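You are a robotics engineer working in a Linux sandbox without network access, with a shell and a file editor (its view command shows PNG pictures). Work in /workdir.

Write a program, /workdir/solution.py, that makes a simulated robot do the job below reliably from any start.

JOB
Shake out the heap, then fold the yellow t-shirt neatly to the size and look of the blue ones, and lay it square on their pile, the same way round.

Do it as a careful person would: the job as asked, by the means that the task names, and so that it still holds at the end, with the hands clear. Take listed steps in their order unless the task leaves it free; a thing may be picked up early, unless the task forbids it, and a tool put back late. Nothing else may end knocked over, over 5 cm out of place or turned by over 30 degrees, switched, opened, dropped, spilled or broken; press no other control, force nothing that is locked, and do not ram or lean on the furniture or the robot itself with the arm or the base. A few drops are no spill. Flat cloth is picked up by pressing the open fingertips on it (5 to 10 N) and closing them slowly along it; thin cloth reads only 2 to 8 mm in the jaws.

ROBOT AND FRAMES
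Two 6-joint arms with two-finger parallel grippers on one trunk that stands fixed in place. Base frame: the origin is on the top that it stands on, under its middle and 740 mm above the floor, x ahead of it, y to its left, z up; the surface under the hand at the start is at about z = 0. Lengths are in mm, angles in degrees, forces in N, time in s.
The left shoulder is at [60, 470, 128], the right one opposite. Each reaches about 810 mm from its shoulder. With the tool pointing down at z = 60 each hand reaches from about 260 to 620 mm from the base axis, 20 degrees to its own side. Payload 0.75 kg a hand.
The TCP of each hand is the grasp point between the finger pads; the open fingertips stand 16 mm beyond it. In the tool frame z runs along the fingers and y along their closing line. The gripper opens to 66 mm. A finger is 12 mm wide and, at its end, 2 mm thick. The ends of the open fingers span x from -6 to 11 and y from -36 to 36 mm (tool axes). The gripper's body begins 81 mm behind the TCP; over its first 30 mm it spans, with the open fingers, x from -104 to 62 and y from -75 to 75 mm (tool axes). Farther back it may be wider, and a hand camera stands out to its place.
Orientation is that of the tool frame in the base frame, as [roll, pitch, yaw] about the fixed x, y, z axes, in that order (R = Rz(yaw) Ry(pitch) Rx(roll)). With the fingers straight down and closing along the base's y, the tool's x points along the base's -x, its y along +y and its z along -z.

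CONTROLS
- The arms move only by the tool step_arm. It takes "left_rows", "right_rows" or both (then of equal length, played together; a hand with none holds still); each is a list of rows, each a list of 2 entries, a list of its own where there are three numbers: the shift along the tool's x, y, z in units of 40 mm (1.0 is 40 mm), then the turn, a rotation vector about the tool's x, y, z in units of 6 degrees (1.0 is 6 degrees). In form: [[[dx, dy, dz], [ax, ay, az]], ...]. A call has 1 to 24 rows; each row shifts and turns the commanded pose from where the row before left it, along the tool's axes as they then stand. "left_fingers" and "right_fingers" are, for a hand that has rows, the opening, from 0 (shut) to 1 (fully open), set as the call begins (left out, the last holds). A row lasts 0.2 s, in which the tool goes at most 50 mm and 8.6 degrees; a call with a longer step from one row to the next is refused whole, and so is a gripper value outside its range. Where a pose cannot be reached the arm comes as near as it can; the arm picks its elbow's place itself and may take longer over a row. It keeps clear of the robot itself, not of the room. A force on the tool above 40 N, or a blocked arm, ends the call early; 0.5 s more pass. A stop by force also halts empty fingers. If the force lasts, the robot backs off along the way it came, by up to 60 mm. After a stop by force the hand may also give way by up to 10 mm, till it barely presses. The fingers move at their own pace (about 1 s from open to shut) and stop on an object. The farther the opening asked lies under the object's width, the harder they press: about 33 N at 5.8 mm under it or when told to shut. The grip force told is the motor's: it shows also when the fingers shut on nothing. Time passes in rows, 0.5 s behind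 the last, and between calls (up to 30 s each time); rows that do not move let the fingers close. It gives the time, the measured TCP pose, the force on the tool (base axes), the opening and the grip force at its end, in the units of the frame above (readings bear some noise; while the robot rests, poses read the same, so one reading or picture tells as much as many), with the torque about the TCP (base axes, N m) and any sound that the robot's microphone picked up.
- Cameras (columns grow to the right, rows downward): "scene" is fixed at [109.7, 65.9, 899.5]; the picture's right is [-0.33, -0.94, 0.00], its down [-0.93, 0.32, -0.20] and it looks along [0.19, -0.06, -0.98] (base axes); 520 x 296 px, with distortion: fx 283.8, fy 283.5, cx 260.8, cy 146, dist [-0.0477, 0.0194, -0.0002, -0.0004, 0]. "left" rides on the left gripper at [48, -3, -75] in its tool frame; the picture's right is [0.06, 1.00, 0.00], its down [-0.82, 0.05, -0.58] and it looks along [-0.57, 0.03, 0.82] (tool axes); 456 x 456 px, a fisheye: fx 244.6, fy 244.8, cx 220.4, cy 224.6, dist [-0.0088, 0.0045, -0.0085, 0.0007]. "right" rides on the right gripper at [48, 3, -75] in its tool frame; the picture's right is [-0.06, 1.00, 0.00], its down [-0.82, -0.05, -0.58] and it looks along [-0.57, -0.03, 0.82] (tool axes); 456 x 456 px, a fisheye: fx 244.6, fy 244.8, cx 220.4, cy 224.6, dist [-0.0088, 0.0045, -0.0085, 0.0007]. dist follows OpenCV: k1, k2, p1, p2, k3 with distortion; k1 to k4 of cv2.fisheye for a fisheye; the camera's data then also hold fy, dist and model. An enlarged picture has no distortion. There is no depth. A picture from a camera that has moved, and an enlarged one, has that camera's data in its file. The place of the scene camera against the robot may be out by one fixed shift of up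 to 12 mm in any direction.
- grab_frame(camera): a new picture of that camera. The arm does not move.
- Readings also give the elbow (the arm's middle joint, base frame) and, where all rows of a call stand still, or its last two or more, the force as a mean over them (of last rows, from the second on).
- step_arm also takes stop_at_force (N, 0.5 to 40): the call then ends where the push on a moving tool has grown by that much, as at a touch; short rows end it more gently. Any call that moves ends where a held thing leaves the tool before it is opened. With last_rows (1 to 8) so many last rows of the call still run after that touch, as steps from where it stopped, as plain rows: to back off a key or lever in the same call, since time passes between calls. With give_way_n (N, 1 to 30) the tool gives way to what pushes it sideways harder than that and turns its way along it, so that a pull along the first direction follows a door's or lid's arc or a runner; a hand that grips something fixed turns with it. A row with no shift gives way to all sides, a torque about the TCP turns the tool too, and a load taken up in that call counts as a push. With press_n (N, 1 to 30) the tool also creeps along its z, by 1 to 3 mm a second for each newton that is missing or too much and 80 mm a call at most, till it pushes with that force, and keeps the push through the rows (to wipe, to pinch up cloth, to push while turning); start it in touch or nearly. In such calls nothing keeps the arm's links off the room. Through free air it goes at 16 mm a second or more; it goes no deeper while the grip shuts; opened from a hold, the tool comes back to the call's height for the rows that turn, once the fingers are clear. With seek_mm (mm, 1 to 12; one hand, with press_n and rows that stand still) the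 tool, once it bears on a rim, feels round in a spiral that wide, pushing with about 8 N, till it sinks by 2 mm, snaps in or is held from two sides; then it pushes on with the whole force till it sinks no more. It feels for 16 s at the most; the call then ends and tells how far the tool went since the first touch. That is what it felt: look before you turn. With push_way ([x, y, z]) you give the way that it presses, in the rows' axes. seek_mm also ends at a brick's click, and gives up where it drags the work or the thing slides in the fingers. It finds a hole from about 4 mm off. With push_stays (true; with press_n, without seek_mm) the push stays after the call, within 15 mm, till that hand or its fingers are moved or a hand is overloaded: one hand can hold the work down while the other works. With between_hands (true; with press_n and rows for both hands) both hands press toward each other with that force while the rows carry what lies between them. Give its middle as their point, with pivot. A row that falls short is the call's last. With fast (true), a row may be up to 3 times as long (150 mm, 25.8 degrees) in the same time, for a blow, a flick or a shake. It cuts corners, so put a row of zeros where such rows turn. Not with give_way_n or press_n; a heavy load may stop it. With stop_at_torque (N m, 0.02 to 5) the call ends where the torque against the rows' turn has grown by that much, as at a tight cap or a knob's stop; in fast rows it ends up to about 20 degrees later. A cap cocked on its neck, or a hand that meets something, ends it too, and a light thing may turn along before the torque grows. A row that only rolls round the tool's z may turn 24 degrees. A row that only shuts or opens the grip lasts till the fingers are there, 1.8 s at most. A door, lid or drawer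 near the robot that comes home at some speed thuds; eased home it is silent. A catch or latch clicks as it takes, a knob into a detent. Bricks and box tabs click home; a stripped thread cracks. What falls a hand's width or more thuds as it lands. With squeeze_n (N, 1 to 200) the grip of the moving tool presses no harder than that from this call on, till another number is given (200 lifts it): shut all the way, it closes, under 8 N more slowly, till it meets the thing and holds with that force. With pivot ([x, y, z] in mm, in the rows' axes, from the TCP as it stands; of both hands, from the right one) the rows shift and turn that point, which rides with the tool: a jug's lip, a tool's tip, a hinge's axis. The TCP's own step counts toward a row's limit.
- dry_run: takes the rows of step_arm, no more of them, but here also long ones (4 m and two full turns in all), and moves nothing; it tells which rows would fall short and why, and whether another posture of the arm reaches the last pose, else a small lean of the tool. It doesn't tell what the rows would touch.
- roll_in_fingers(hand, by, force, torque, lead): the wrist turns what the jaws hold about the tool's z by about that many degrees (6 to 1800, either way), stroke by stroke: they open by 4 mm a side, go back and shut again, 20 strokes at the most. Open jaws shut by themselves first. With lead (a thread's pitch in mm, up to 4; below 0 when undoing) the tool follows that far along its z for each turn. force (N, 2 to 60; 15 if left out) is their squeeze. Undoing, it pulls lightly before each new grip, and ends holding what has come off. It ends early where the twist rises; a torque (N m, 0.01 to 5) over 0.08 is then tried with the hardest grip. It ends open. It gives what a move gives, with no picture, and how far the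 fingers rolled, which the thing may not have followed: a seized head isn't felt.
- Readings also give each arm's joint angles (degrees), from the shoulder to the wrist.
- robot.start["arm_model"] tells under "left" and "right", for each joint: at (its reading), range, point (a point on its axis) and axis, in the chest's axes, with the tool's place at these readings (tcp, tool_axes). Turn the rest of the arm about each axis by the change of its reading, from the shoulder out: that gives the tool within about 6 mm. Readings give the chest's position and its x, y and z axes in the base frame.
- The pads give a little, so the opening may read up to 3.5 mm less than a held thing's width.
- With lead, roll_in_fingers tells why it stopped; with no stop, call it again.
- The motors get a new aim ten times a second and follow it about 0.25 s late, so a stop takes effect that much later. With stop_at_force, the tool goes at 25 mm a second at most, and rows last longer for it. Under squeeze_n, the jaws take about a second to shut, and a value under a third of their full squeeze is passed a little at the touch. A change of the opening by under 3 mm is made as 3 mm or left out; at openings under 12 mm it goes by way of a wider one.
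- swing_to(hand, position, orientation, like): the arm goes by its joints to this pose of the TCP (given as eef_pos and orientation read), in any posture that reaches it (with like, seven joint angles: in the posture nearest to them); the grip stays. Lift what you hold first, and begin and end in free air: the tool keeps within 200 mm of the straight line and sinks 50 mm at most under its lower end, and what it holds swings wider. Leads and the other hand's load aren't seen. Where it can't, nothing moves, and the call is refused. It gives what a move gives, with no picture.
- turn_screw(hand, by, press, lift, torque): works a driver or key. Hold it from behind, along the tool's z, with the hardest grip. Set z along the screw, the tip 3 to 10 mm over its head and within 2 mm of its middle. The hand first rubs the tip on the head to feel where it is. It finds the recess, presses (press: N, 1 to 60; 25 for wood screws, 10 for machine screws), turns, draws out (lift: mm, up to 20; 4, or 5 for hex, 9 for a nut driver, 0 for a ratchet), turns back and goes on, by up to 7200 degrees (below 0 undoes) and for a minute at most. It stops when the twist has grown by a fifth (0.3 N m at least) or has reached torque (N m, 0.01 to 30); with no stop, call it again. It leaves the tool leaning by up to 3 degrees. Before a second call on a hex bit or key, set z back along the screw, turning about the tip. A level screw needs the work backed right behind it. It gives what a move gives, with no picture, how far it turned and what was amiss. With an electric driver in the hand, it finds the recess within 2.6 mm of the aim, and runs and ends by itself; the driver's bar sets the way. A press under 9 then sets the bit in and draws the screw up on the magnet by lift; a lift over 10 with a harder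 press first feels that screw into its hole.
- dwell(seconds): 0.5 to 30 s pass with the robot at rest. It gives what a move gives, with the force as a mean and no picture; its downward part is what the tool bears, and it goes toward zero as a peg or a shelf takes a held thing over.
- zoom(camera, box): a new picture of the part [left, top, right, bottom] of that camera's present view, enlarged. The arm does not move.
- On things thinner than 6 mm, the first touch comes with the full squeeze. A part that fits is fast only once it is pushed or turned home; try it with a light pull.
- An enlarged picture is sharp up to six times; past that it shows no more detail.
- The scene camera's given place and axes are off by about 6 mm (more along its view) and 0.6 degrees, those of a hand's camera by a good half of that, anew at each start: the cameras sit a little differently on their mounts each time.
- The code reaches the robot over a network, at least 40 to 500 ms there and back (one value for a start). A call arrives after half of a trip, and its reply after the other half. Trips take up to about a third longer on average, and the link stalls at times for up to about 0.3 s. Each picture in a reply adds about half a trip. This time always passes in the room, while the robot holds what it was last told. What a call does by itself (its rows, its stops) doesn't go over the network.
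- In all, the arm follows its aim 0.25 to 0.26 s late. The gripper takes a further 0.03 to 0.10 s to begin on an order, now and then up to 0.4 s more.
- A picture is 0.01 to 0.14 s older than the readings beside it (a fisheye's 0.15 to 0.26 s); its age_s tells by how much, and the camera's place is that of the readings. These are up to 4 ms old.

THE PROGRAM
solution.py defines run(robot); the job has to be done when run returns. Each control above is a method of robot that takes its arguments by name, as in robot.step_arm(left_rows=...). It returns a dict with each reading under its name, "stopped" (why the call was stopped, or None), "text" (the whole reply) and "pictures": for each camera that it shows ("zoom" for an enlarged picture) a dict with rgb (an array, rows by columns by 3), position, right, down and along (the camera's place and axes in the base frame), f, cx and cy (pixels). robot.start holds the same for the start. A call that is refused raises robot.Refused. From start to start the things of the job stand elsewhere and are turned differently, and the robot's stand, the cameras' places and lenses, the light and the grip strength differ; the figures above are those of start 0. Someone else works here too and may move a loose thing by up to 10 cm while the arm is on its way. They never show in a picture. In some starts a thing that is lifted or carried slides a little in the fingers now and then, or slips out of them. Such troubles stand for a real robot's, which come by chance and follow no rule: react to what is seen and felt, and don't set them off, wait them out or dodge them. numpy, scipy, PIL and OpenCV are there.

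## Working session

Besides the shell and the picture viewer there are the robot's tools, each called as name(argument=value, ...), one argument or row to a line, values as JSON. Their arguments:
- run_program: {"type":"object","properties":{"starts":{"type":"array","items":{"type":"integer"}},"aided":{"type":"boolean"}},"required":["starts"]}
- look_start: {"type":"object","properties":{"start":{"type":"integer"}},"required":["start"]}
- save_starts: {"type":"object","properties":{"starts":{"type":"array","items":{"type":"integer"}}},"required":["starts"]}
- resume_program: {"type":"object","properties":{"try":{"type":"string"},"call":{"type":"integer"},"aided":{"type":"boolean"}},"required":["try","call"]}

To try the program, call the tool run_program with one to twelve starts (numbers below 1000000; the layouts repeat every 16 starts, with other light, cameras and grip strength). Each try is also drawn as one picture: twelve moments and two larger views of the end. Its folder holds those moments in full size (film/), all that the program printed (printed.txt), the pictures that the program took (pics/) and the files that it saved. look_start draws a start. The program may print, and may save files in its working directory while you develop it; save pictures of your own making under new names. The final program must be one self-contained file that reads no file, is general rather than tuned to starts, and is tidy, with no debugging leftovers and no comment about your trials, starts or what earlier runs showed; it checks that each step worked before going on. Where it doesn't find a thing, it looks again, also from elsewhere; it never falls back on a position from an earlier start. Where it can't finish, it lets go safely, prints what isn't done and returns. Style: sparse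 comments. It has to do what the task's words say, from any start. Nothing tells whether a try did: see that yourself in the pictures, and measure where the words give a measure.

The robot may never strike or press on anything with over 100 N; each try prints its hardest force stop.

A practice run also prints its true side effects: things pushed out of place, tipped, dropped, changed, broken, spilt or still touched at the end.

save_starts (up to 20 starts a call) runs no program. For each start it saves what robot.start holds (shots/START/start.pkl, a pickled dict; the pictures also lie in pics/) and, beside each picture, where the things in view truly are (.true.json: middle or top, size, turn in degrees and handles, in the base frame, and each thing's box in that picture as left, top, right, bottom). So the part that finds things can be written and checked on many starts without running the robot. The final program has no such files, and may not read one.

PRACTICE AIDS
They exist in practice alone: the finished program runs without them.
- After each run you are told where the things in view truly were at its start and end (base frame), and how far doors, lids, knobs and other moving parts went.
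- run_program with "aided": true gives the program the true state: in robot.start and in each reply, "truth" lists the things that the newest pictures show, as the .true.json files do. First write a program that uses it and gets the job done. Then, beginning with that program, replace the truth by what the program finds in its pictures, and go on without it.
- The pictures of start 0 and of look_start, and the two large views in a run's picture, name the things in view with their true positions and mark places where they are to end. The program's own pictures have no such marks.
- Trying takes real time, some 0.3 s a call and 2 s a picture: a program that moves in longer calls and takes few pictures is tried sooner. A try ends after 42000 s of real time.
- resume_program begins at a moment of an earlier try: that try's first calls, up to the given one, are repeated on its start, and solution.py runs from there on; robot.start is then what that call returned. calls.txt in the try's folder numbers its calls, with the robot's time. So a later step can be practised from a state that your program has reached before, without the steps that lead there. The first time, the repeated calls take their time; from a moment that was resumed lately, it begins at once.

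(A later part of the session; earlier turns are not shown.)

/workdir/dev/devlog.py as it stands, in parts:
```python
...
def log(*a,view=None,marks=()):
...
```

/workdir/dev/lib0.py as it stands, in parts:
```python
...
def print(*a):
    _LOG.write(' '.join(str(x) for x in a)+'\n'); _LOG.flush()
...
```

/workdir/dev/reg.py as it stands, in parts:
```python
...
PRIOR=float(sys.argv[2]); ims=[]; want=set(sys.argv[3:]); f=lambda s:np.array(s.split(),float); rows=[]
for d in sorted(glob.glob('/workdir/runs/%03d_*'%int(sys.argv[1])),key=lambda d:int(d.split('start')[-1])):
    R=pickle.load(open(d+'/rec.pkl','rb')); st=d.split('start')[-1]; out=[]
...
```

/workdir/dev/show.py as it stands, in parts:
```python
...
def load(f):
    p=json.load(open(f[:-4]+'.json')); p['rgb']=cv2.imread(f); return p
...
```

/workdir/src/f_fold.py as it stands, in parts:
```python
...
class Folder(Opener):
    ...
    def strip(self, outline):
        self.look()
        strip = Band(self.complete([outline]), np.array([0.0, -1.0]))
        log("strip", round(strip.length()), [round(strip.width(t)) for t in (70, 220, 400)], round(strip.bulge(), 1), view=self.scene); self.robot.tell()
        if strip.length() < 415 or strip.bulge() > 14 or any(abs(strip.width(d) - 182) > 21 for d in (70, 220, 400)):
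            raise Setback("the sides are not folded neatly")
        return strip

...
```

View /workdir/tmp/m.png

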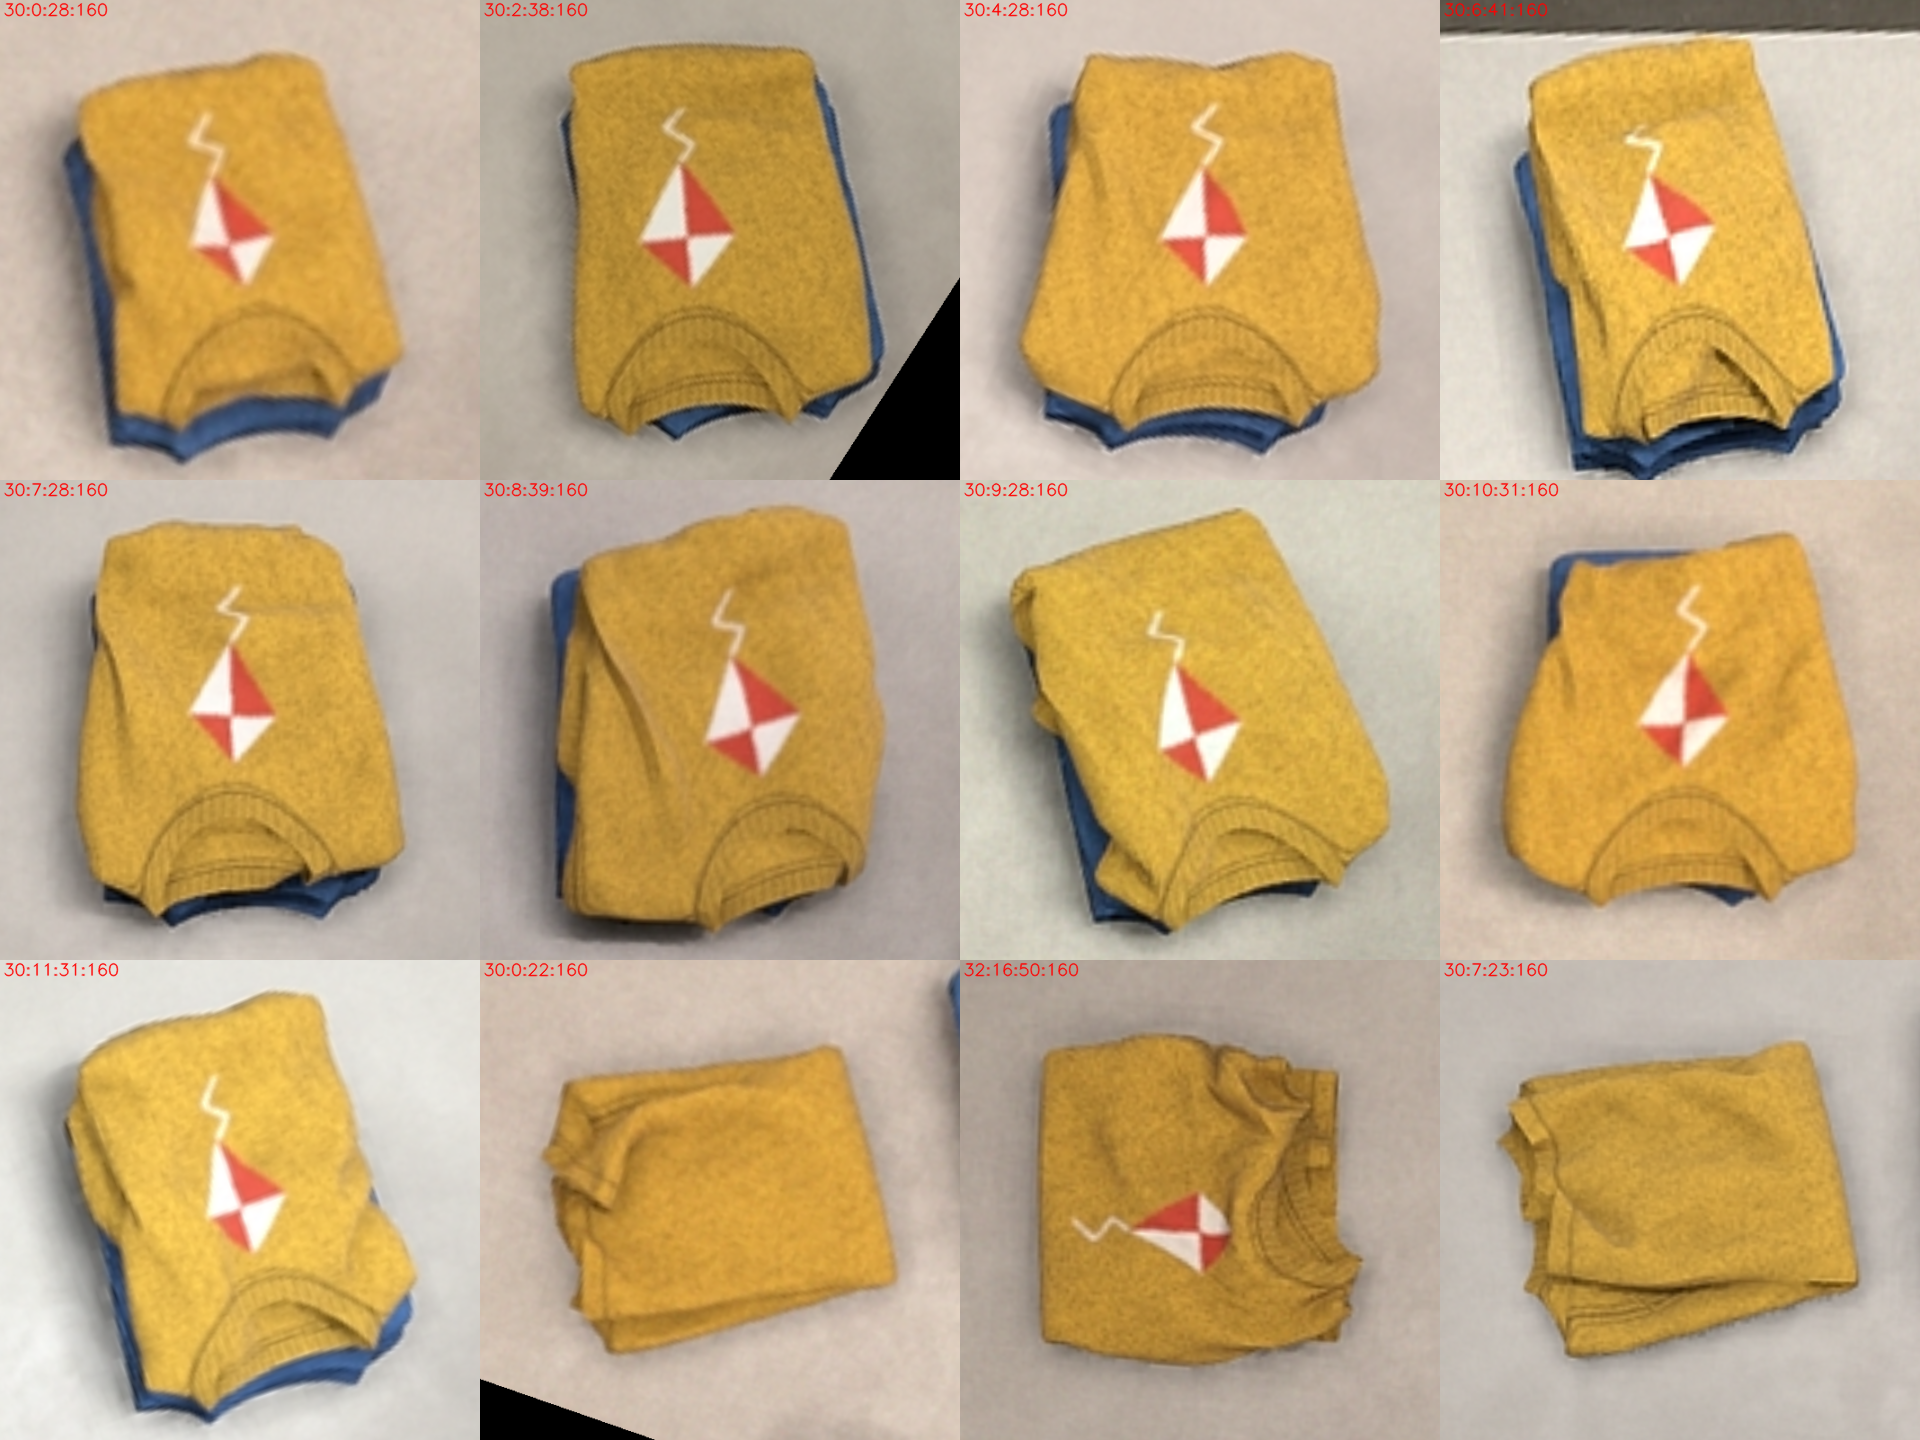

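```bash
cd /workdir && python3 - <<'E'
import pickle,glob
for s in (0,2,4,6,7,8,9,10,11):
    R=pickle.load(open(f'runs/030_start{s}/rec.pkl','rb')); T=R[-1]['truth']
    if s==0: print(T)
    print(s,[(t['name'][:6],t.get('size'),t.get('yaw'),t['centre']) for t in T if 'shirt' in t['name']])
E
for s in 0 8 9; do echo == $s; sed -n '/> strip/,/> laid/p' runs/030_start$s/log.txt | cut -c1-220; done
```

```text
[{'name': 'yellow t-shirt', 'centre': [333.0, -348.0, 58.0], 'corners': [[424.0, -411.0, 62.0], [425.0, -267.0, 62.0], [227.0, -264.0, 49.0], [238.0, -446.0, 49.0]], 'top_z': 83.0, 'own_corners': [[236.0, -381.0, 47.0], [250.0, -341.0, 43.0], [283.0, -404.0, 72.0], [294.0, -316.0, 72.0]], 'lies_open': 0.25, 'neck': [226.0, -353.0, 43.0]}, {'name': 'folded blue t-shirt', 'centre': [307.0, -348.0, 31.0], 'size': [189.0, 229.0, 21.0], 'yaw': 94.0, 'tilt': 0, 'foot_top_z': [21.0, 42.0]}, {'name': 'folded blue t-shirt', 'centre': [294.0, -353.0, 10.0], 'size': [189.0, 229.0, 21.0], 'yaw': 92.0, 'tilt': 0, 'foot_top_z': [-2.0, 22.0]}]
0 [('yellow', None, None, [333.0, -348.0, 58.0]), ('folded', [189.0, 229.0, 21.0], 94.0, [307.0, -348.0, 31.0]), ('folded', [189.0, 229.0, 21.0], 92.0, [294.0, -353.0, 10.0])]
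2 [('yellow', None, None, [323.0, -337.0, 59.0]), ('folded', [189.0, 229.0, 21.0], 119.0, [306.0, -351.0, 31.0]), ('folded', [189.0, 229.0, 21.0], 116.0, [299.0, -351.0, 10.0])]
4 [('yellow', None, None, [329.0, -346.0, 58.0]), ('folded', [189.0, 229.0, 21.0], 121.0, [313.0, -349.0, 31.0]), ('folded', [189.0, 229.0, 21.0], 119.0, [306.0, -354.0, 10.0])]
6 [('yellow', None, None, [321.0, -340.0, 60.0]), ('folded', [189.0, 229.0, 21.0], 71.0, [294.0, -329.0, 31.0]), ('folded', [189.0, 229.0, 21.0], 69.0, [288.0, -330.0, 10.0])]
7 [('yellow', None, None, [322.0, -413.0, 57.0]), ('folded', [189.0, 229.0, 21.0], 102.0, [306.0, -424.0, 31.0]), ('folded', [189.0, 229.0, 21.0], 100.0, [296.0, -435.0, 10.0])]
8 [('yellow', None, None, [284.0, -286.0, 56.0]), ('folded', [189.0, 229.0, 21.0], 127.0, [266.0, -284.0, 31.0]), ('folded', [189.0, 229.0, 21.0], 127.0, [262.0, -289.0, 10.0])]
9 [('yellow', None, None, [337.0, -354.0, 59.0]), ('folded', [189.0, 229.0, 21.0], 87.0, [308.0, -356.0, 31.0]), ('folded', [189.0, 229.0, 21.0], 87.0, [299.0, -358.0, 10.0])]
10 [('yellow', None, None, [297.0, -335.0, 58.0]), ('folded', [189.0, 229.0, 21.0], 120.0, [295.0, -338.0, 31.0]), ('folded', [189.0, 229.0, 21.0], 116.0, [291.0, -337.0, 10.0])]
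11 [('yellow', None, None, [332.0, -420.0, 59.0]), ('folded', [189.0, 229.0, 21.0], 72.0, [299.0, -412.0, 31.0]), ('folded', [189.0, 229.0, 21.0], 71.0, [290.0, -412.0, 10.0])]
== 0
<v17> strip 439 [182, 165, 142] 2.2
    truth {'own_corners': [[213, -181, 16], [236, -176, 6], [275, 163, 7], [198, 150, 8]], 'neck': [215, 234, 2], 'lies_open': 0.47, 'top_z': 31, 'corners': [[291, -190, 6], [307, 223, 9], [125, 227, 7], [152, -190, 7]]}
  [65 t=142.6 +3] 20r  R[ 195 -190   56] F[0 0 3] w44.2 g0.1 
<v18> sight right [ 234. -177.] [-2. -4.] 0.987 [-14.   -8.    1.8]
  [67 t=144.0 +4] 2r  R[ 218 -188   26] F[-2 -3  2] w44.2 g0.0 
  [68 t=145.5 +23] 4r P R[ 219 -186   22] F[-2 -2  1] w44.2 g0.1 
  [69 t=146.7 +19] 3r P R[ 219 -185   20] F[-3 -5 11] w44.8 g1.5 
  [70 t=148.4 +31] 5r P R[ 221 -165   21] F[-1 -6  4] w5.0 g32.7 
  [71 t=150.5 +38] 7r  R[ 259 -145  190] F[-3 -3 -3] w5.0 g32.7 
<v19> dragged [224. 157.] -80
  [73 t=153.9 +60] 12r  R[211 146  32] F[ -4 -14   1] w5.0 g32.6 
  [74 t=160.2 +133] 2r  R[211 146  32] F[0 0 1] w26.9 g0.1 
  [75 t=161.5 +28] 3r  R[205 178  60] F[ 4 13  0] w26.9 g0.1 
  [76 t=166.6 +13] 22r  R[ 255 -500  222] F[-3  0 -4] w26.9 g0.1 
<v20> half 217 [182, 165] 2.1 -79
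    truth {'own_corners': [[210, 184, 5], [231, 172, 12], [283, 114, 7], [209, 87, 8]], 'neck': [211, 171, 2], 'lies_open': 0.25, 'top_z': 47, 'corners': [[327, -2, 11], [304, 178, 7], [125, 151, 7], [169, -42, 11]]}
<v21> pile [ 321. -349.] 5 0.94 1.0 [([310.0, -349.0, 31.0], 3.0), ([298.0, -355.0, 10.0], 1.0)]
push 90 162 9
  [79 t=171.1 +2] 15r  R[ 328 -485  115] F[ 1 -1  2] w65.8 g0.0 
  [81 t=172.8 +1] 4r  R[ 326 -459   20] F[ 2 -1  2] w65.8 g0.0 
  [82 t=175.3 +5] 8r  R[ 309 -288   19] F[-5 -3  0] w65.8 g0.0 
  [83 t=176.8 +2] 4r  R[ 318 -318  146] F[ 0  1 -4] w65.8 g0.1 
  [84 t=180.3 +2] 14r  R[ 256 -500  220] F[-1  1 -3] w65.8 g0.0 
<v22> pile [ 294. -180.] 12 0.951 1.0 [([282.0, -180.0, 31.0], 12.0), ([271.0, -191.0, 10.0], 9.0)]
<v23> half 217 [182, 165] 2.2 -79
    truth {'own_corners': [[210, 184, 5], [231, 172, 12], [283, 114, 7], [209, 87, 8]], 'neck': [211, 171, 2], 'lies_open': 0.25, 'top_z': 47, 'corners': [[327, -2, 11], [304, 178, 7], [125, 151, 7], [169, -42, 11]]}
  [87 t=184.4 +2] 14r  L[200 -33  54] F[0 2 2] w45.9 g0.1 R[330   1  52] F[-8 -8  1] w45.9 g0.2 
<v24> sight left [198. -31.] [-4. 10.] 0.981 [-10.    0.   -0.4]
<v25> sight right [319.   1.] [ 0. -2.] 0.998 [-12.   -4.    1.8]
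  [90 t=186.2 +13] 2r  L[185 -44  28] F[-1 12  7] w44.8 g0.0 R[319  -4  18] F[9 9 3] w45.9 g0.6 
  [91 t=187.7 +28] 4r P L[185 -44  28] F[-1 16  5] w45.1 g0.1 R[319  -4  19] F[8 7 7] w46.2 g0.7 
  [92 t=189.4 +41] 5r P L[181 -26  26] F[  2 -11   6] w5.0 g33.2 R[312  19  20] F[ -7 -12   5] w6.2 g32.9 
  [95 t=192.4 +60] 8r  L[169  36 263] F[ 0 -1 -4] w5.0 g33.0 R[293  64 255] F[ 2  3 -2] w5.9 g32.6 
  [96 t=196.5 +86] 17r  L[ 172 -137  272] F[-2  7 -3] w4.8 g32.8 R[ 193 -268  275] F[3 2 3] w5.6 g33.0 
    truth {'own_corners': [[195, -222, 69], [203, -197, 77], [178, -252, 130], [176, -170, 126]], 'neck': [162, -202, 66], 'lies_open': 0.08, 'top_z': 284, 'corners': [[239, -249, 91], [234, -135, 93], [156, -129, 218], 
  [98 t=199.8 +68] 12r  L[ 362 -101   69] F[-1  0  3] w4.8 g33.3 R[ 380 -228   69] F[-6 -2  5] w5.6 g32.6 
  [99 t=202.2 +52] 2r  L[ 363 -101   69] F[-1 -1  3] w29.7 g0.1 R[ 380 -227   69] F[0 0 1] w29.4 g0.1 
  [100 t=203.6 +24] 3r  L[393 -90  91] F[ 5 -8 -1] w29.7 g0.1 R[ 414 -220  104] F[ 0  1 -3] w29.7 g0.1 
  [101 t=204.9 +2] 3r  L[358  -5 163] F[ 6 -7  1] w29.7 g0.0 R[ 382 -310  171] F[6 2 0] w29.7 g0.0 
  [102 t=208.4 +2] 14r  L[260 491 181] F[4 0 1] w29.7 g0.1 R[ 257 -499  223] F[4 0 3] w29.7 g0.1 
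<v28> laid [  5.  -7.  17. -12.  20.  20.] 3.6 1.1 [([282.0, -180.0, 31.0], 12.0), ([271.0, -191.0, 10.0], 9.0)]
== 8
<v28> strip 442 [202, 183, 154] 2.8
    truth {'own_corners': [[221, -154, 14], [229, -129, 6], [275, 216, 9], [200, 154, 25]], 'neck': [252, 262, 2], 'lies_open': 0.5, 'top_z': 34, 'corners': [[334, 245, 3], [147, 261, 10], [145, -149, 9], [286, -166, 12]
  [103 t=200.0 +3] 20r  R[ 186 -154   59] F[0 2 2] w44.2 g0.0 
<v29> sight right [ 235. -144.] [2. 4.] 0.989 [-24.   -8.    4.8]
  [105 t=201.1 +4] 2r  R[ 209 -159   33] F[0 1 3] w44.2 g0.0 
  [106 t=202.5 +18] 4r P R[ 210 -158   27] F[1 2 3] w44.2 g0.1 
  [107 t=203.6 +17] 3r P R[ 210 -157   24] F[0 1 4] w44.2 g0.0 
  [108 t=204.8 +16] 3r P R[ 210 -157   23] F[ 0 -1  8] w44.4 g0.7 
  [109 t=206.4 +26] 5r P R[ 211 -141   23] F[-2 -6  3] w2.7 g31.3 
  [110 t=208.3 +29] 7r  R[ 244 -155  188] F[ 0  1 -4] w2.7 g30.1 
<v30> dragged [243. 176.] -84
  [112 t=211.6 +46] 13r  R[218 161  42] F[1 0 2] w2.6 g31.2 
  [113 t=213.0 +21] 2r  R[218 162  40] F[0 4 2] w26.5 g0.0 
  [114 t=214.2 +12] 3r  R[213 191  64] F[ 4 12  0] w26.5 g0.1 
  [115 t=219.1 +3] 22r  R[ 241 -506  223] F[-3  2 -4] w26.5 g0.2 
<v31> half 226 [202, 186] 2.0 -90
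    truth {'own_corners': [[239, 194, 5], [243, 107, 13], [272, 150, 7], [197, 96, 18]], 'neck': [247, 196, 2], 'lies_open': 0.28, 'top_z': 47, 'corners': [[314, -9, 21], [329, 182, 2], [137, 185, 18], [141, -14, 25]]}
<v32> pile [ 286. -298.] 29 0.956 1.0 [([268.0, -298.0, 31.0], 29.0), ([262.0, -302.0, 10.0], 28.0)]
push 90 126 -28
  [118 t=222.5 +2] 12r  R[ 301 -440  118] F[ 0 -1  2] w65.6 g0.1 
  [120 t=224.0 +1] 4r  R[ 287 -416   22] F[ 5 -2 -2] w65.6 g0.1 
  [121 t=226.0 +3] 7r  R[ 201 -285   24] F[ 5  2 -1] w65.6 g0.1 
  [122 t=227.4 +1] 4r  R[ 195 -320  152] F[ 0  1 -3] w65.6 g0.1 
  [123 t=231.1 +2] 15r  R[ 240 -506  225] F[-2  2 -3] w65.6 g0.0 
<v33> pile [ 244. -171.] 4 0.971 1.0 [([231.0, -173.0, 31.0], 3.0), ([219.0, -178.0, 10.0], 2.0)]
<v34> half 226 [202, 186] 2.0 -90
    truth {'own_corners': [[239, 194, 5], [243, 107, 13], [272, 150, 7], [197, 96, 18]], 'neck': [247, 196, 2], 'lies_open': 0.28, 'top_z': 47, 'corners': [[314, -9, 21], [329, 182, 2], [137, 185, 18], [141, -14, 25]]}
  [126 t=234.8 +2] 14r  L[166 -39  58] F[ 0 -2  2] w45.6 g0.1 R[320  -5  63] F[1 2 4] w45.6 g0.1 
<v35> sight left [174.  -2.] [ 18. -24.] 0.959 [-12.  -30.    3.7]
<v36> sight right [320.   4.] [ 0. -8.] 0.981 [-26.  -12.    4.8]
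  [130 t=236.4 +6] 3r  L[139  -9  22] F[ 0 -7  0] w45.6 g0.0 R[304  -7  28] F[8 6 6] w45.7 g0.3 
  [131 t=237.7 +14] 4r P L[139  -8  20] F[-2 -7  7] w44.9 g0.1 R[304  -7  28] F[5 4 5] w45.9 g1.0 
  [132 t=239.3 +18] 5r P L[140  13  14] F[-1 -9  2] w1.9 g31.3 R[303  16  30] F[ -7 -10   5] w6.0 g31.2 
  [135 t=241.8 +26] 8r  L[142  74 281] F[ 0  0 -4] w1.9 g30.7 R[297  66 266] F[3 5 0] w5.8 g30.9 
  [136 t=245.6 +40] 16r  L[ 105 -100  287] F[-1 12 -7] w1.9 g31.3 R[ 112 -263  288] F[3 2 4] w5.8 g31.4 
    truth {'own_corners': [[123, -226, 88], [113, -150, 95], [97, -205, 78], [112, -172, 130]], 'neck': [70, -228, 67], 'lies_open': 0.1, 'top_z': 292, 'corners': [[164, -256, 104], [153, -104, 107], [85, -109, 83], [108
  [138 t=248.9 +42] 13r  L[310 -87  78] F[ 0 -2  2] w1.9 g31.1 R[ 320 -244   75] F[0 1 4] w5.8 g31.0 
  [139 t=250.4 +22] 2r  L[311 -87  75] F[ 0 -3  2] w29.8 g0.1 R[ 321 -245   74] F[2 1 3] w29.6 g0.0 
  [140 t=251.6 +13] 3r  L[342 -82 113] F[-6  8 -2] w29.8 g0.1 R[ 348 -243  109] F[ 0  0 -5] w29.8 g0.0 
  [141 t=252.8 +3] 3r  L[306   6 173] F[ 4 -7  1] w29.8 g0.1 R[ 316 -333  177] F[4 0 2] w29.8 g0.0 
  [142 t=256.4 +3] 15r  L[239 497 191] F[3 0 1] w29.8 g0.1 R[ 239 -500  220] F[ 0  2 -4] w29.8 g0.0 
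<v39> laid [ -5.  -6.  -5. -21. -18.  18.] 7.9 -2.7 [([231.0, -173.0, 31.0], 3.0), ([219.0, -178.0, 10.0], 2.0)]
== 9
<v17> strip 436 [191, 170, 147] 1.7
    truth {'own_corners': [[253, -201, 21], [255, -186, 6], [286, 156, 12], [203, 146, 12]], 'neck': [230, 216, 2], 'lies_open': 0.49, 'top_z': 31, 'corners': [[314, -205, 13], [322, 207, 6], [133, 203, 17], [172, -208, 
  [65 t=134.8 +3] 20r  R[ 226 -211   55] F[0 1 3] w43.7 g0.1 
<v18> sight right [ 246. -187.] [0. 2.] 0.998 [  4.  -20.    2.5]
  [67 t=136.1 +6] 2r  R[ 249 -213   29] F[-1 -1  2] w43.7 g0.0 
  [68 t=137.6 +26] 4r P R[ 250 -212   24] F[ 0 -1  3] w43.7 g0.1 
  [69 t=138.8 +21] 3r P R[ 250 -211   21] F[0 0 3] w43.9 g0.3 
  [70 t=140.1 +20] 3r P R[ 251 -210   20] F[-1 -3 10] w44.1 g0.9 
  [71 t=141.8 +30] 5r P R[ 252 -193   23] F[-1 -5  4] w3.8 g26.3 
  [72 t=143.8 +35] 7r  R[ 273 -164  190] F[-1 -1 -2] w3.6 g26.0 
<v19> dragged [226. 162.] -81
  [74 t=147.3 +56] 13r  R[226 135  34] F[ -2 -10   1] w3.6 g25.8 
  [75 t=148.6 +28] 2r  R[226 136  33] F[-1 -5  1] w26.5 g0.1 
  [76 t=150.1 +25] 3r  R[219 165  61] F[ 3 12 -2] w26.6 g0.0 
  [77 t=155.1 +3] 22r  R[ 272 -517  219] F[-2  1 -3] w26.6 g0.1 
<v20> half 231 [191, 175] 1.1 -83
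    truth {'own_corners': [[232, 168, 9], [224, 98, 16], [289, 127, 11], [203, 109, 10]], 'neck': [228, 180, 2], 'lies_open': 0.28, 'top_z': 47, 'corners': [[330, -11, 8], [318, 181, 5], [132, 162, 13], [171, -42, 32]]}
<v21> pile [ 304. -348.] -3 0.945 1.0 [([307.0, -360.0, 31.0], -4.0), ([297.0, -359.0, 10.0], -6.0)]
push 90 156 17
  [80 t=159.8 +3] 16r  R[ 316 -504  117] F[0 0 1] w65.5 g0.0 
  [82 t=161.5 +1] 4r  R[ 315 -477   20] F[ 2 -1  1] w65.5 g0.1 
  [83 t=163.8 +4] 8r  R[ 326 -306   22] F[-3 -2  2] w65.5 g0.0 
  [84 t=165.3 +2] 4r  R[ 336 -338  149] F[ 1  1 -3] w65.5 g0.0 
  [85 t=168.8 +2] 14r  R[ 274 -515  219] F[ 0  1 -3] w65.5 g0.0 
<v22> pile [ 280. -192.] 16 0.951 1.0 [([283.0, -202.0, 31.0], 17.0), ([273.0, -213.0, 10.0], 14.0)]
<v23> half 231 [191, 174] 1.2 -83
    truth {'own_corners': [[232, 168, 9], [224, 98, 16], [289, 127, 11], [203, 109, 10]], 'neck': [228, 180, 2], 'lies_open': 0.28, 'top_z': 47, 'corners': [[330, -11, 8], [318, 181, 5], [132, 162, 13], [171, -42, 32]]}
  [88 t=172.9 +10] 14r  L[197 -32  58] F[ 0 -2  3] w45.9 g0.0 R[342 -16  54] F[-6 -5  0] w45.5 g0.0 
<v24> sight left [183. -24.] [ 0. -2.] 0.993 [ 4.  -2.   2.7]
<v25> sight right [315.   1.] [ 4. -6.] 0.994 [  4.  -22.    2.5]
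  [91 t=174.4 +22] 2r  L[181 -27  30] F[ 1 -1  3] w45.9 g0.2 R[326 -23  21] F[6 6 4] w45.9 g0.9 
  [92 t=175.9 +32] 4r P L[181 -26  27] F[ 1 -1  5] w45.5 g0.1 R[326 -23  21] F[5 1 4] w45.9 g0.4 
  [93 t=177.5 +39] 5r P L[181  -6  29] F[  1 -10   7] w6.7 g26.3 R[321   1  21] F[-5 -8  5] w4.9 g26.2 
  [96 t=180.4 +61] 8r  L[172  54 280] F[ 0  0 -4] w6.5 g25.8 R[309  53 270] F[ 8 10  3] w4.7 g25.9 
  [97 t=184.4 +86] 17r  L[ 155 -148  286] F[-1  2  1] w5.8 g25.9 R[ 194 -305  288] F[2 3 3] w4.3 g26.1 
    truth {'own_corners': [[209, -270, 98], [153, -214, 137], [179, -264, 122], [164, -217, 122]], 'neck': [141, -243, 67], 'lies_open': 0.1, 'top_z': 303, 'corners': [[239, -272, 117], [188, -153, 141], [122, -176, 220]
  [99 t=187.9 +70] 13r  L[354 -90  69] F[-2  3  3] w5.9 g25.9 R[ 388 -247   71] F[-5 -1  1] w4.3 g25.9 
  [100 t=189.8 +42] 2r  L[354 -90  69] F[-2  3  0] w29.9 g0.1 R[ 390 -247   70] F[-3  0  1] w29.3 g0.0 
  [101 t=191.1 +24] 3r  L[388 -79 108] F[-6 10 -2] w29.9 g0.0 R[ 422 -237  106] F[ 1  1 -4] w29.3 g0.1 
  [102 t=192.3 +8] 3r  L[353  10 166] F[ 5 -8  1] w29.9 g0.1 R[ 392 -325  174] F[5 1 1] w29.3 g0.0 
  [103 t=195.8 +2] 14r  L[266 502 190] F[2 0 2] w29.9 g0.1 R[ 268 -512  222] F[5 0 1] w29.3 g0.0 
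<v28> laid [-6. -5. 21.  1.  2. 21.] 14.6 5.7 [([283.0, -202.0, 31.0], 17.0), ([273.0, -213.0, 10.0], 14.0)]
```

```bash
cd /workdir && python3 dev/vs.py 30 all 'grip' 200
```

```text
(404, 1800, 3)
```

View /workdir/tmp/m.png

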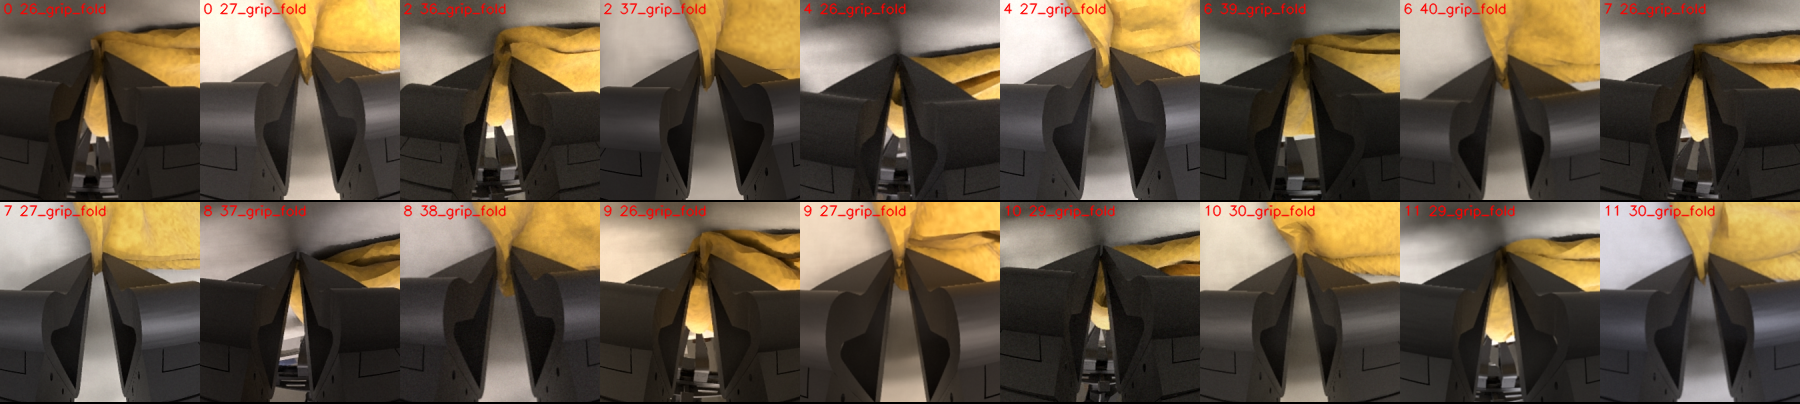

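```bash
cd /workdir && cat > dev/story.py <<'E'
import sys,glob,re
# usage: story.py run [starts]  one line per decision
run=int(sys.argv[1]); want=sys.argv[2].split(',') if len(sys.argv)>2 else None
for d in sorted(glob.glob('/workdir/runs/%03d_*'%run),key=lambda d:int(d.split('start')[-1])):
    s=d.split('start')[-1]
    if want and s not in want: continue
    t=0; out=[]; L=open(d+'/log.txt').read().split('\n'); last=''
    for l in L:
        m=re.search(r't=([\d.]+)',l)
        if l.startswith('  [') and m:
            t=float(m.group(1)); w=re.findall(r'w([\d.]+) g',l)
            if ' 5r P' in l: out.append('w'+'/'.join(w))
            tail=re.sub(r'.*g[\d.]+ ?','',l).strip()
            if tail: out.append('STOP:'+tail[:40])
        elif '> lie' in l:
            m=re.match(r'<v(\d+)> lie \[(.*)\] ([\d.]+) (\w+) (\w+)',l); v=m.group(2).replace('.','').split()
            out.append(f"\n   v{m.group(1)} t{t:.0f} fit{m.group(3)} {'F' if m.group(4)=='True' else '-'}{'U' if m.group(5)=='True' else '-'} ({','.join(v)})")
        elif '> rope' in l: out.append('rope'+l.split()[-1])
        elif '> lay ' in l: out.append('lay'+l.split()[-1])
        elif l.startswith('SETBACK'): out.append('!'+l[8:50])
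        elif re.search('> (strip|half|laid)',l): out.append(f'\n   t{t:.0f} '+l[:75])
        elif l.startswith('push'): out.append(l)
    print('==',s,'end t',t,' '.join(out))
E
python3 dev/story.py 30
```

```text
== 0 end t 220.3 
   v02 t2 fit0.399 -- (192,88,41,180,-0) w4.5 rope437 w3.1 
   v06 t60 fit0.907 -- (208,89,210,46,61) lay363 w2.2/2.8 
   v10 t88 fit0.954 FU (245,35,268,-2,130) lay388 w3.4/3.1 
   v14 t115 fit0.974 F- (224,33,271,3,81) w1.7/2.5 
   t138 <v17> strip 439 [182, 165, 142] 2.2 w5.0 
   t167 <v20> half 217 [182, 165] 2.1 -79 push 90 162 9 
   t180 <v23> half 217 [182, 165] 2.2 -79 w5.0/6.2 
   t208 <v28> laid [  5.  -7.  17. -12.  20.  20.] 3.6 1.1 [([282.0, -180.0, 31.0], push 270 174 -14
== 1 end t 124.2 
   v02 t3 fit0.401 -- (126,18,360,297,0) w3.3 rope440 w3.3 
   v06 t53 fit0.957 -- (182,104,218,44,57) lay367 w3.8/2.4 
   v10 t82 fit0.977 FU (249,43,270,358,135) lay382 w3.8/3.6 
   v14 t108 fit0.978 F- (229,31,272,3,84) w1.1/2.5 !the left hand holds no cloth
== 2 end t 250.7 
   v03 t6 fit0.406 -- (248,45,41,180,-0) w5.0 rope440 w3.8 
   v07 t54 fit0.922 -- (185,103,216,47,61) lay367 w3.0/2.1 
   v11 t81 fit0.934 -U (245,48,264,6,131) lay362 w4.6/3.4 
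   v15 t110 fit0.95 F- (250,26,267,361,143) lay375 w3.8/3.8 
   v19 t135 fit0.961 FU (236,47,271,-4,134) lay393 w4.0/4.0 
   v23 t160 fit0.96 F- (216,36,273,2,77) w2.2/2.1 
   t176 <v26> strip 445 [181, 160, 138] 1.4 w5.7 
   t199 <v29> half 223 [181, 160] 0.9 -75 push 90 174 -14 
   t215 <v33> half 223 [182, 161] 0.7 -76 w7.2/7.0 
   t239 <v38> laid [ 14.  11.  21. -11.  -1.  20.] 2.6 -2.7 [([260.0, -176.0, 31.0] push 270 192 21
== 3 end t 302.0 
   v02 t3 fit0.41 -- (85,-62,273,84,7) w4.8 rope353 
   v05 t29 fit0.764 -- (265,355,73,180,-2) w6.1 rope375 w3.6 
   v09 t87 fit0.92 -- (142,123,13,260,54) w4.0 rope468 w2.3 
   v13 t134 fit0.94 -- (188,117,210,46,71) lay354 w2.9/3.0 
   v17 t164 fit0.963 FU (252,69,267,-3,137) lay377 w4.0/3.6 
   v21 t192 fit0.93 -- (242,76,274,0,82) lay329 w4.4/3.0 
   v25 t222 fit0.941 FU (235,72,264,359,116) lay384 w3.2/2.5 
   v29 t249 fit0.896 -- (231,68,266,6,71) w4.2 rope425 w2.7 !the shirt does not lie open
== 4 end t 232.4 
   v02 t3 fit0.362 -- (143,75,237,-0,-0) w3.4 rope441 w3.8 
   v06 t60 fit0.949 -- (168,101,218,45,56) lay362 w2.6/3.8 
   v10 t92 fit0.963 FU (259,19,265,1,145) lay387 w3.7/3.7 
   v14 t120 fit0.96 F- (233,24,270,3,86) w2.9/2.1 
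   t140 <v17> strip 439 [196, 168, 142] 4.0 w4.8 
   t173 <v20> half 217 [196, 172] 2.6 -82 push 90 180 -25 
   t187 <v23> half 217 [196, 172] 2.3 -82 w1.8/7.4 
   t218 <v28> laid [-18.  15.   4. -16.  12.  19.] 3.8 -2.1 [([269.0, -168.0, 31.0] push 270 180 30
== 5 end t 342.2 
   v02 t3 fit0.35 -- (177,109,35,180,0) w4.0 rope461 w3.3 
   v06 t62 fit0.941 -- (185,114,216,44,42) lay359 w3.6/3.6 
   v10 t94 fit0.948 FU (250,28,263,3,134) lay381 w4.0/4.6 
   v14 t123 fit0.976 F- (240,25,270,4,86) w0.0/2.0 
   v17 t138 fit0.982 F- (244,22,272,4,86) w2.3/2.3 
   t159 <v20> strip 435 [193, 174, 151] 2.1 w4.6 
   t184 <v23> half 221 [194, 175] 2.6 -83 push 90 162 22 push 180 192 42 push 270 48 0 
   t224 <v28> half 222 [195, 175] 1.2 -89 w0.0/0.0 
   t241 <v31> half 223 [195, 176] 1.0 -91 push 270 42 -5 
   t253 <v34> half 226 [194, 176] 1.6 -98 w0.0/0.0 
   t270 <v37> half 225 [194, 175] 1.2 -98 push 270 24 -3 push 90 12 -2 !right hand out of reach, approached as far push 90 12 -2 !right hand out of reach, approached as far push 90 12 -2 !right hand out of reach, approached as far push 90 12 -2 !right hand out of reach, approached as far push 90 12 -2 !right hand out of reach, approached as far !the pile cannot be slid into place
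== 6 end t 318.9 
   v02 t3 fit0.38 -- (209,90,219,0,0) w3.3 rope440 w3.1 
   v06 t52 fit0.867 -- (196,93,215,45,41) lay341 w3.3/4.0 
   v10 t85 fit0.935 -U (220,40,264,4,107) lay357 w3.8/3.1 
   v14 t120 fit0.972 F- (234,33,269,-3,126) lay366 w3.8/3.3 
   v18 t147 fit0.974 FU (234,47,272,-5,125) lay383 w3.4/4.2 
   v22 t179 fit0.976 F- (215,34,273,2,69) w0.0/1.9 
   v25 t192 fit0.982 F- (217,34,274,363,66) w1.9/2.1 
   t211 <v28> strip 434 [172, 154, 141] 3.1 w0.0 
   t227 <v30> strip 430 [173, 154, 139] 3.0 w5.0 
   t256 <v33> half 217 [173, 159] 7.0 -78 push 90 174 38 
   t270 <v36> half 217 [173, 159] 6.6 -78 w7.3/5.8 
   t298 <v41> laid [ 18. -13.  21. -18.   4.  32.] 2.5 -0.3 [([317.0, -155.0, 31.0] push 270 186 -41 push 180 36 -2
== 7 end t 205.8 
   v02 t2 fit0.397 -- (318,-82,41,-0,0) w4.4 rope422 w3.4 
   v06 t54 fit0.927 -- (173,102,219,46,51) lay358 w3.7/3.7 
   v10 t87 fit0.956 FU (243,36,264,3,134) lay377 w3.1/3.7 
   v14 t111 fit0.974 F- (233,27,270,6,85) w2.0/2.0 
   t129 <v17> strip 440 [188, 165, 142] 1.8 w3.7 
   t152 <v20> half 220 [188, 170] 3.7 -79 push 90 252 -7 
   t166 <v23> half 220 [188, 170] 3.9 -79 w5.1/5.1 
   t193 <v28> laid [-0. 13. 25. -8.  6. 25.] 1.0 0.8 [([281.0, -161.0, 31.0], 6.0), push 270 270 7
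== 8 end t 267.3 
   v02 t2 fit0.378 -- (220,89,235,360,0) w3.2 rope458 w3.4 
   v06 t48 fit0.917 -- (176,103,214,45,42) lay360 w4.2/3.1 
   v10 t85 fit0.943 FU (271,73,265,6,141) lay383 w3.7/3.7 
   v14 t110 fit0.964 F- (260,68,266,7,106) lay371 w3.7/3.6 
   v18 t140 fit0.965 FU (259,68,263,359,144) lay391 w4.1/4.1 
   v22 t166 fit0.967 F- (244,69,265,5,92) w0.0/2.4 
   v25 t178 fit0.974 F- (245,66,266,6,88) w2.6/2.2 
   t195 <v28> strip 442 [202, 183, 154] 2.8 w2.7 
   t219 <v31> half 226 [202, 186] 2.0 -90 push 90 126 -28 
   t231 <v34> half 226 [202, 186] 2.0 -90 w1.9/6.0 
   t256 <v39> laid [ -5.  -6.  -5. -21. -18.  18.] 7.9 -2.7 [([231.0, -173.0, 31.0] push 270 120 26
== 9 end t 207.1 
   v02 t3 fit0.353 -- (193,37,233,-0,-0) w5.8 rope425 w2.9 
   v06 t52 fit0.935 -- (155,106,224,44,51) lay361 w3.2/3.2 
   v10 t85 fit0.975 FU (245,31,268,356,138) lay378 w3.8/4.1 
   v14 t112 fit0.978 F- (230,25,272,3,80) w2.0/1.8 
   t130 <v17> strip 436 [191, 170, 147] 1.7 w3.8 
   t155 <v20> half 231 [191, 175] 1.1 -83 push 90 156 17 
   t169 <v23> half 231 [191, 174] 1.2 -83 w6.7/4.9 
   t196 <v28> laid [-6. -5. 21.  1.  2. 21.] 14.6 5.7 [([283.0, -202.0, 31.0], 17.0 push 270 156 -30
== 10 end t 227.9 
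   v02 t3 fit0.363 -- (142,80,233,-0,-0) w3.4 rope454 w3.6 
   v06 t55 fit0.936 -- (172,108,218,45,45) lay359 w2.6/3.1 
   v10 t86 fit0.971 FU (272,25,265,0,158) lay387 w4.1/4.1 
   v14 t112 fit0.962 F- (239,36,267,5,89) w0.0/2.0 
   v17 t125 fit0.972 F- (242,33,267,6,87) w3.1/2.0 
   t145 <v20> strip 444 [195, 174, 147] 2.7 w4.4 
   t170 <v23> half 220 [196, 176] 1.7 -84 push 90 174 -33 
   t184 <v26> half 219 [196, 176] 1.7 -84 w1.5/3.6 
   t215 <v31> laid [-20.  16.  12. -16.  -6.   9.] 3.3 -0.3 [([241.0, -152.0, 31.0] push 270 186 20
== 11 end t 241.7 
   v02 t3 fit0.416 -- (122,57,306,359,1) w3.5 rope455 w3.4 
   v06 t57 fit0.959 -- (178,113,216,45,56) lay364 w3.6/2.9 
   v10 t90 fit0.969 FU (245,33,270,-3,138) lay385 w4.6/4.6 
   v14 t119 fit0.969 F- (237,32,270,364,79) w0.0/2.4 
   v17 t134 fit0.977 F- (241,28,271,4,77) w2.2/2.2 
   t155 <v20> strip 440 [192, 168, 146] 4.5 w5.2 
   t182 <v23> half 222 [191, 170] 0.9 -85 push 90 234 32 
   t198 <v26> half 222 [191, 170] 0.9 -85 w6.0/6.9 
   t228 <v31> laid [10. -4. 16. -1. 13. 26.] 7.6 2.6 [([305.0, -184.0, 31.0], 18.0) push 270 246 -41
```

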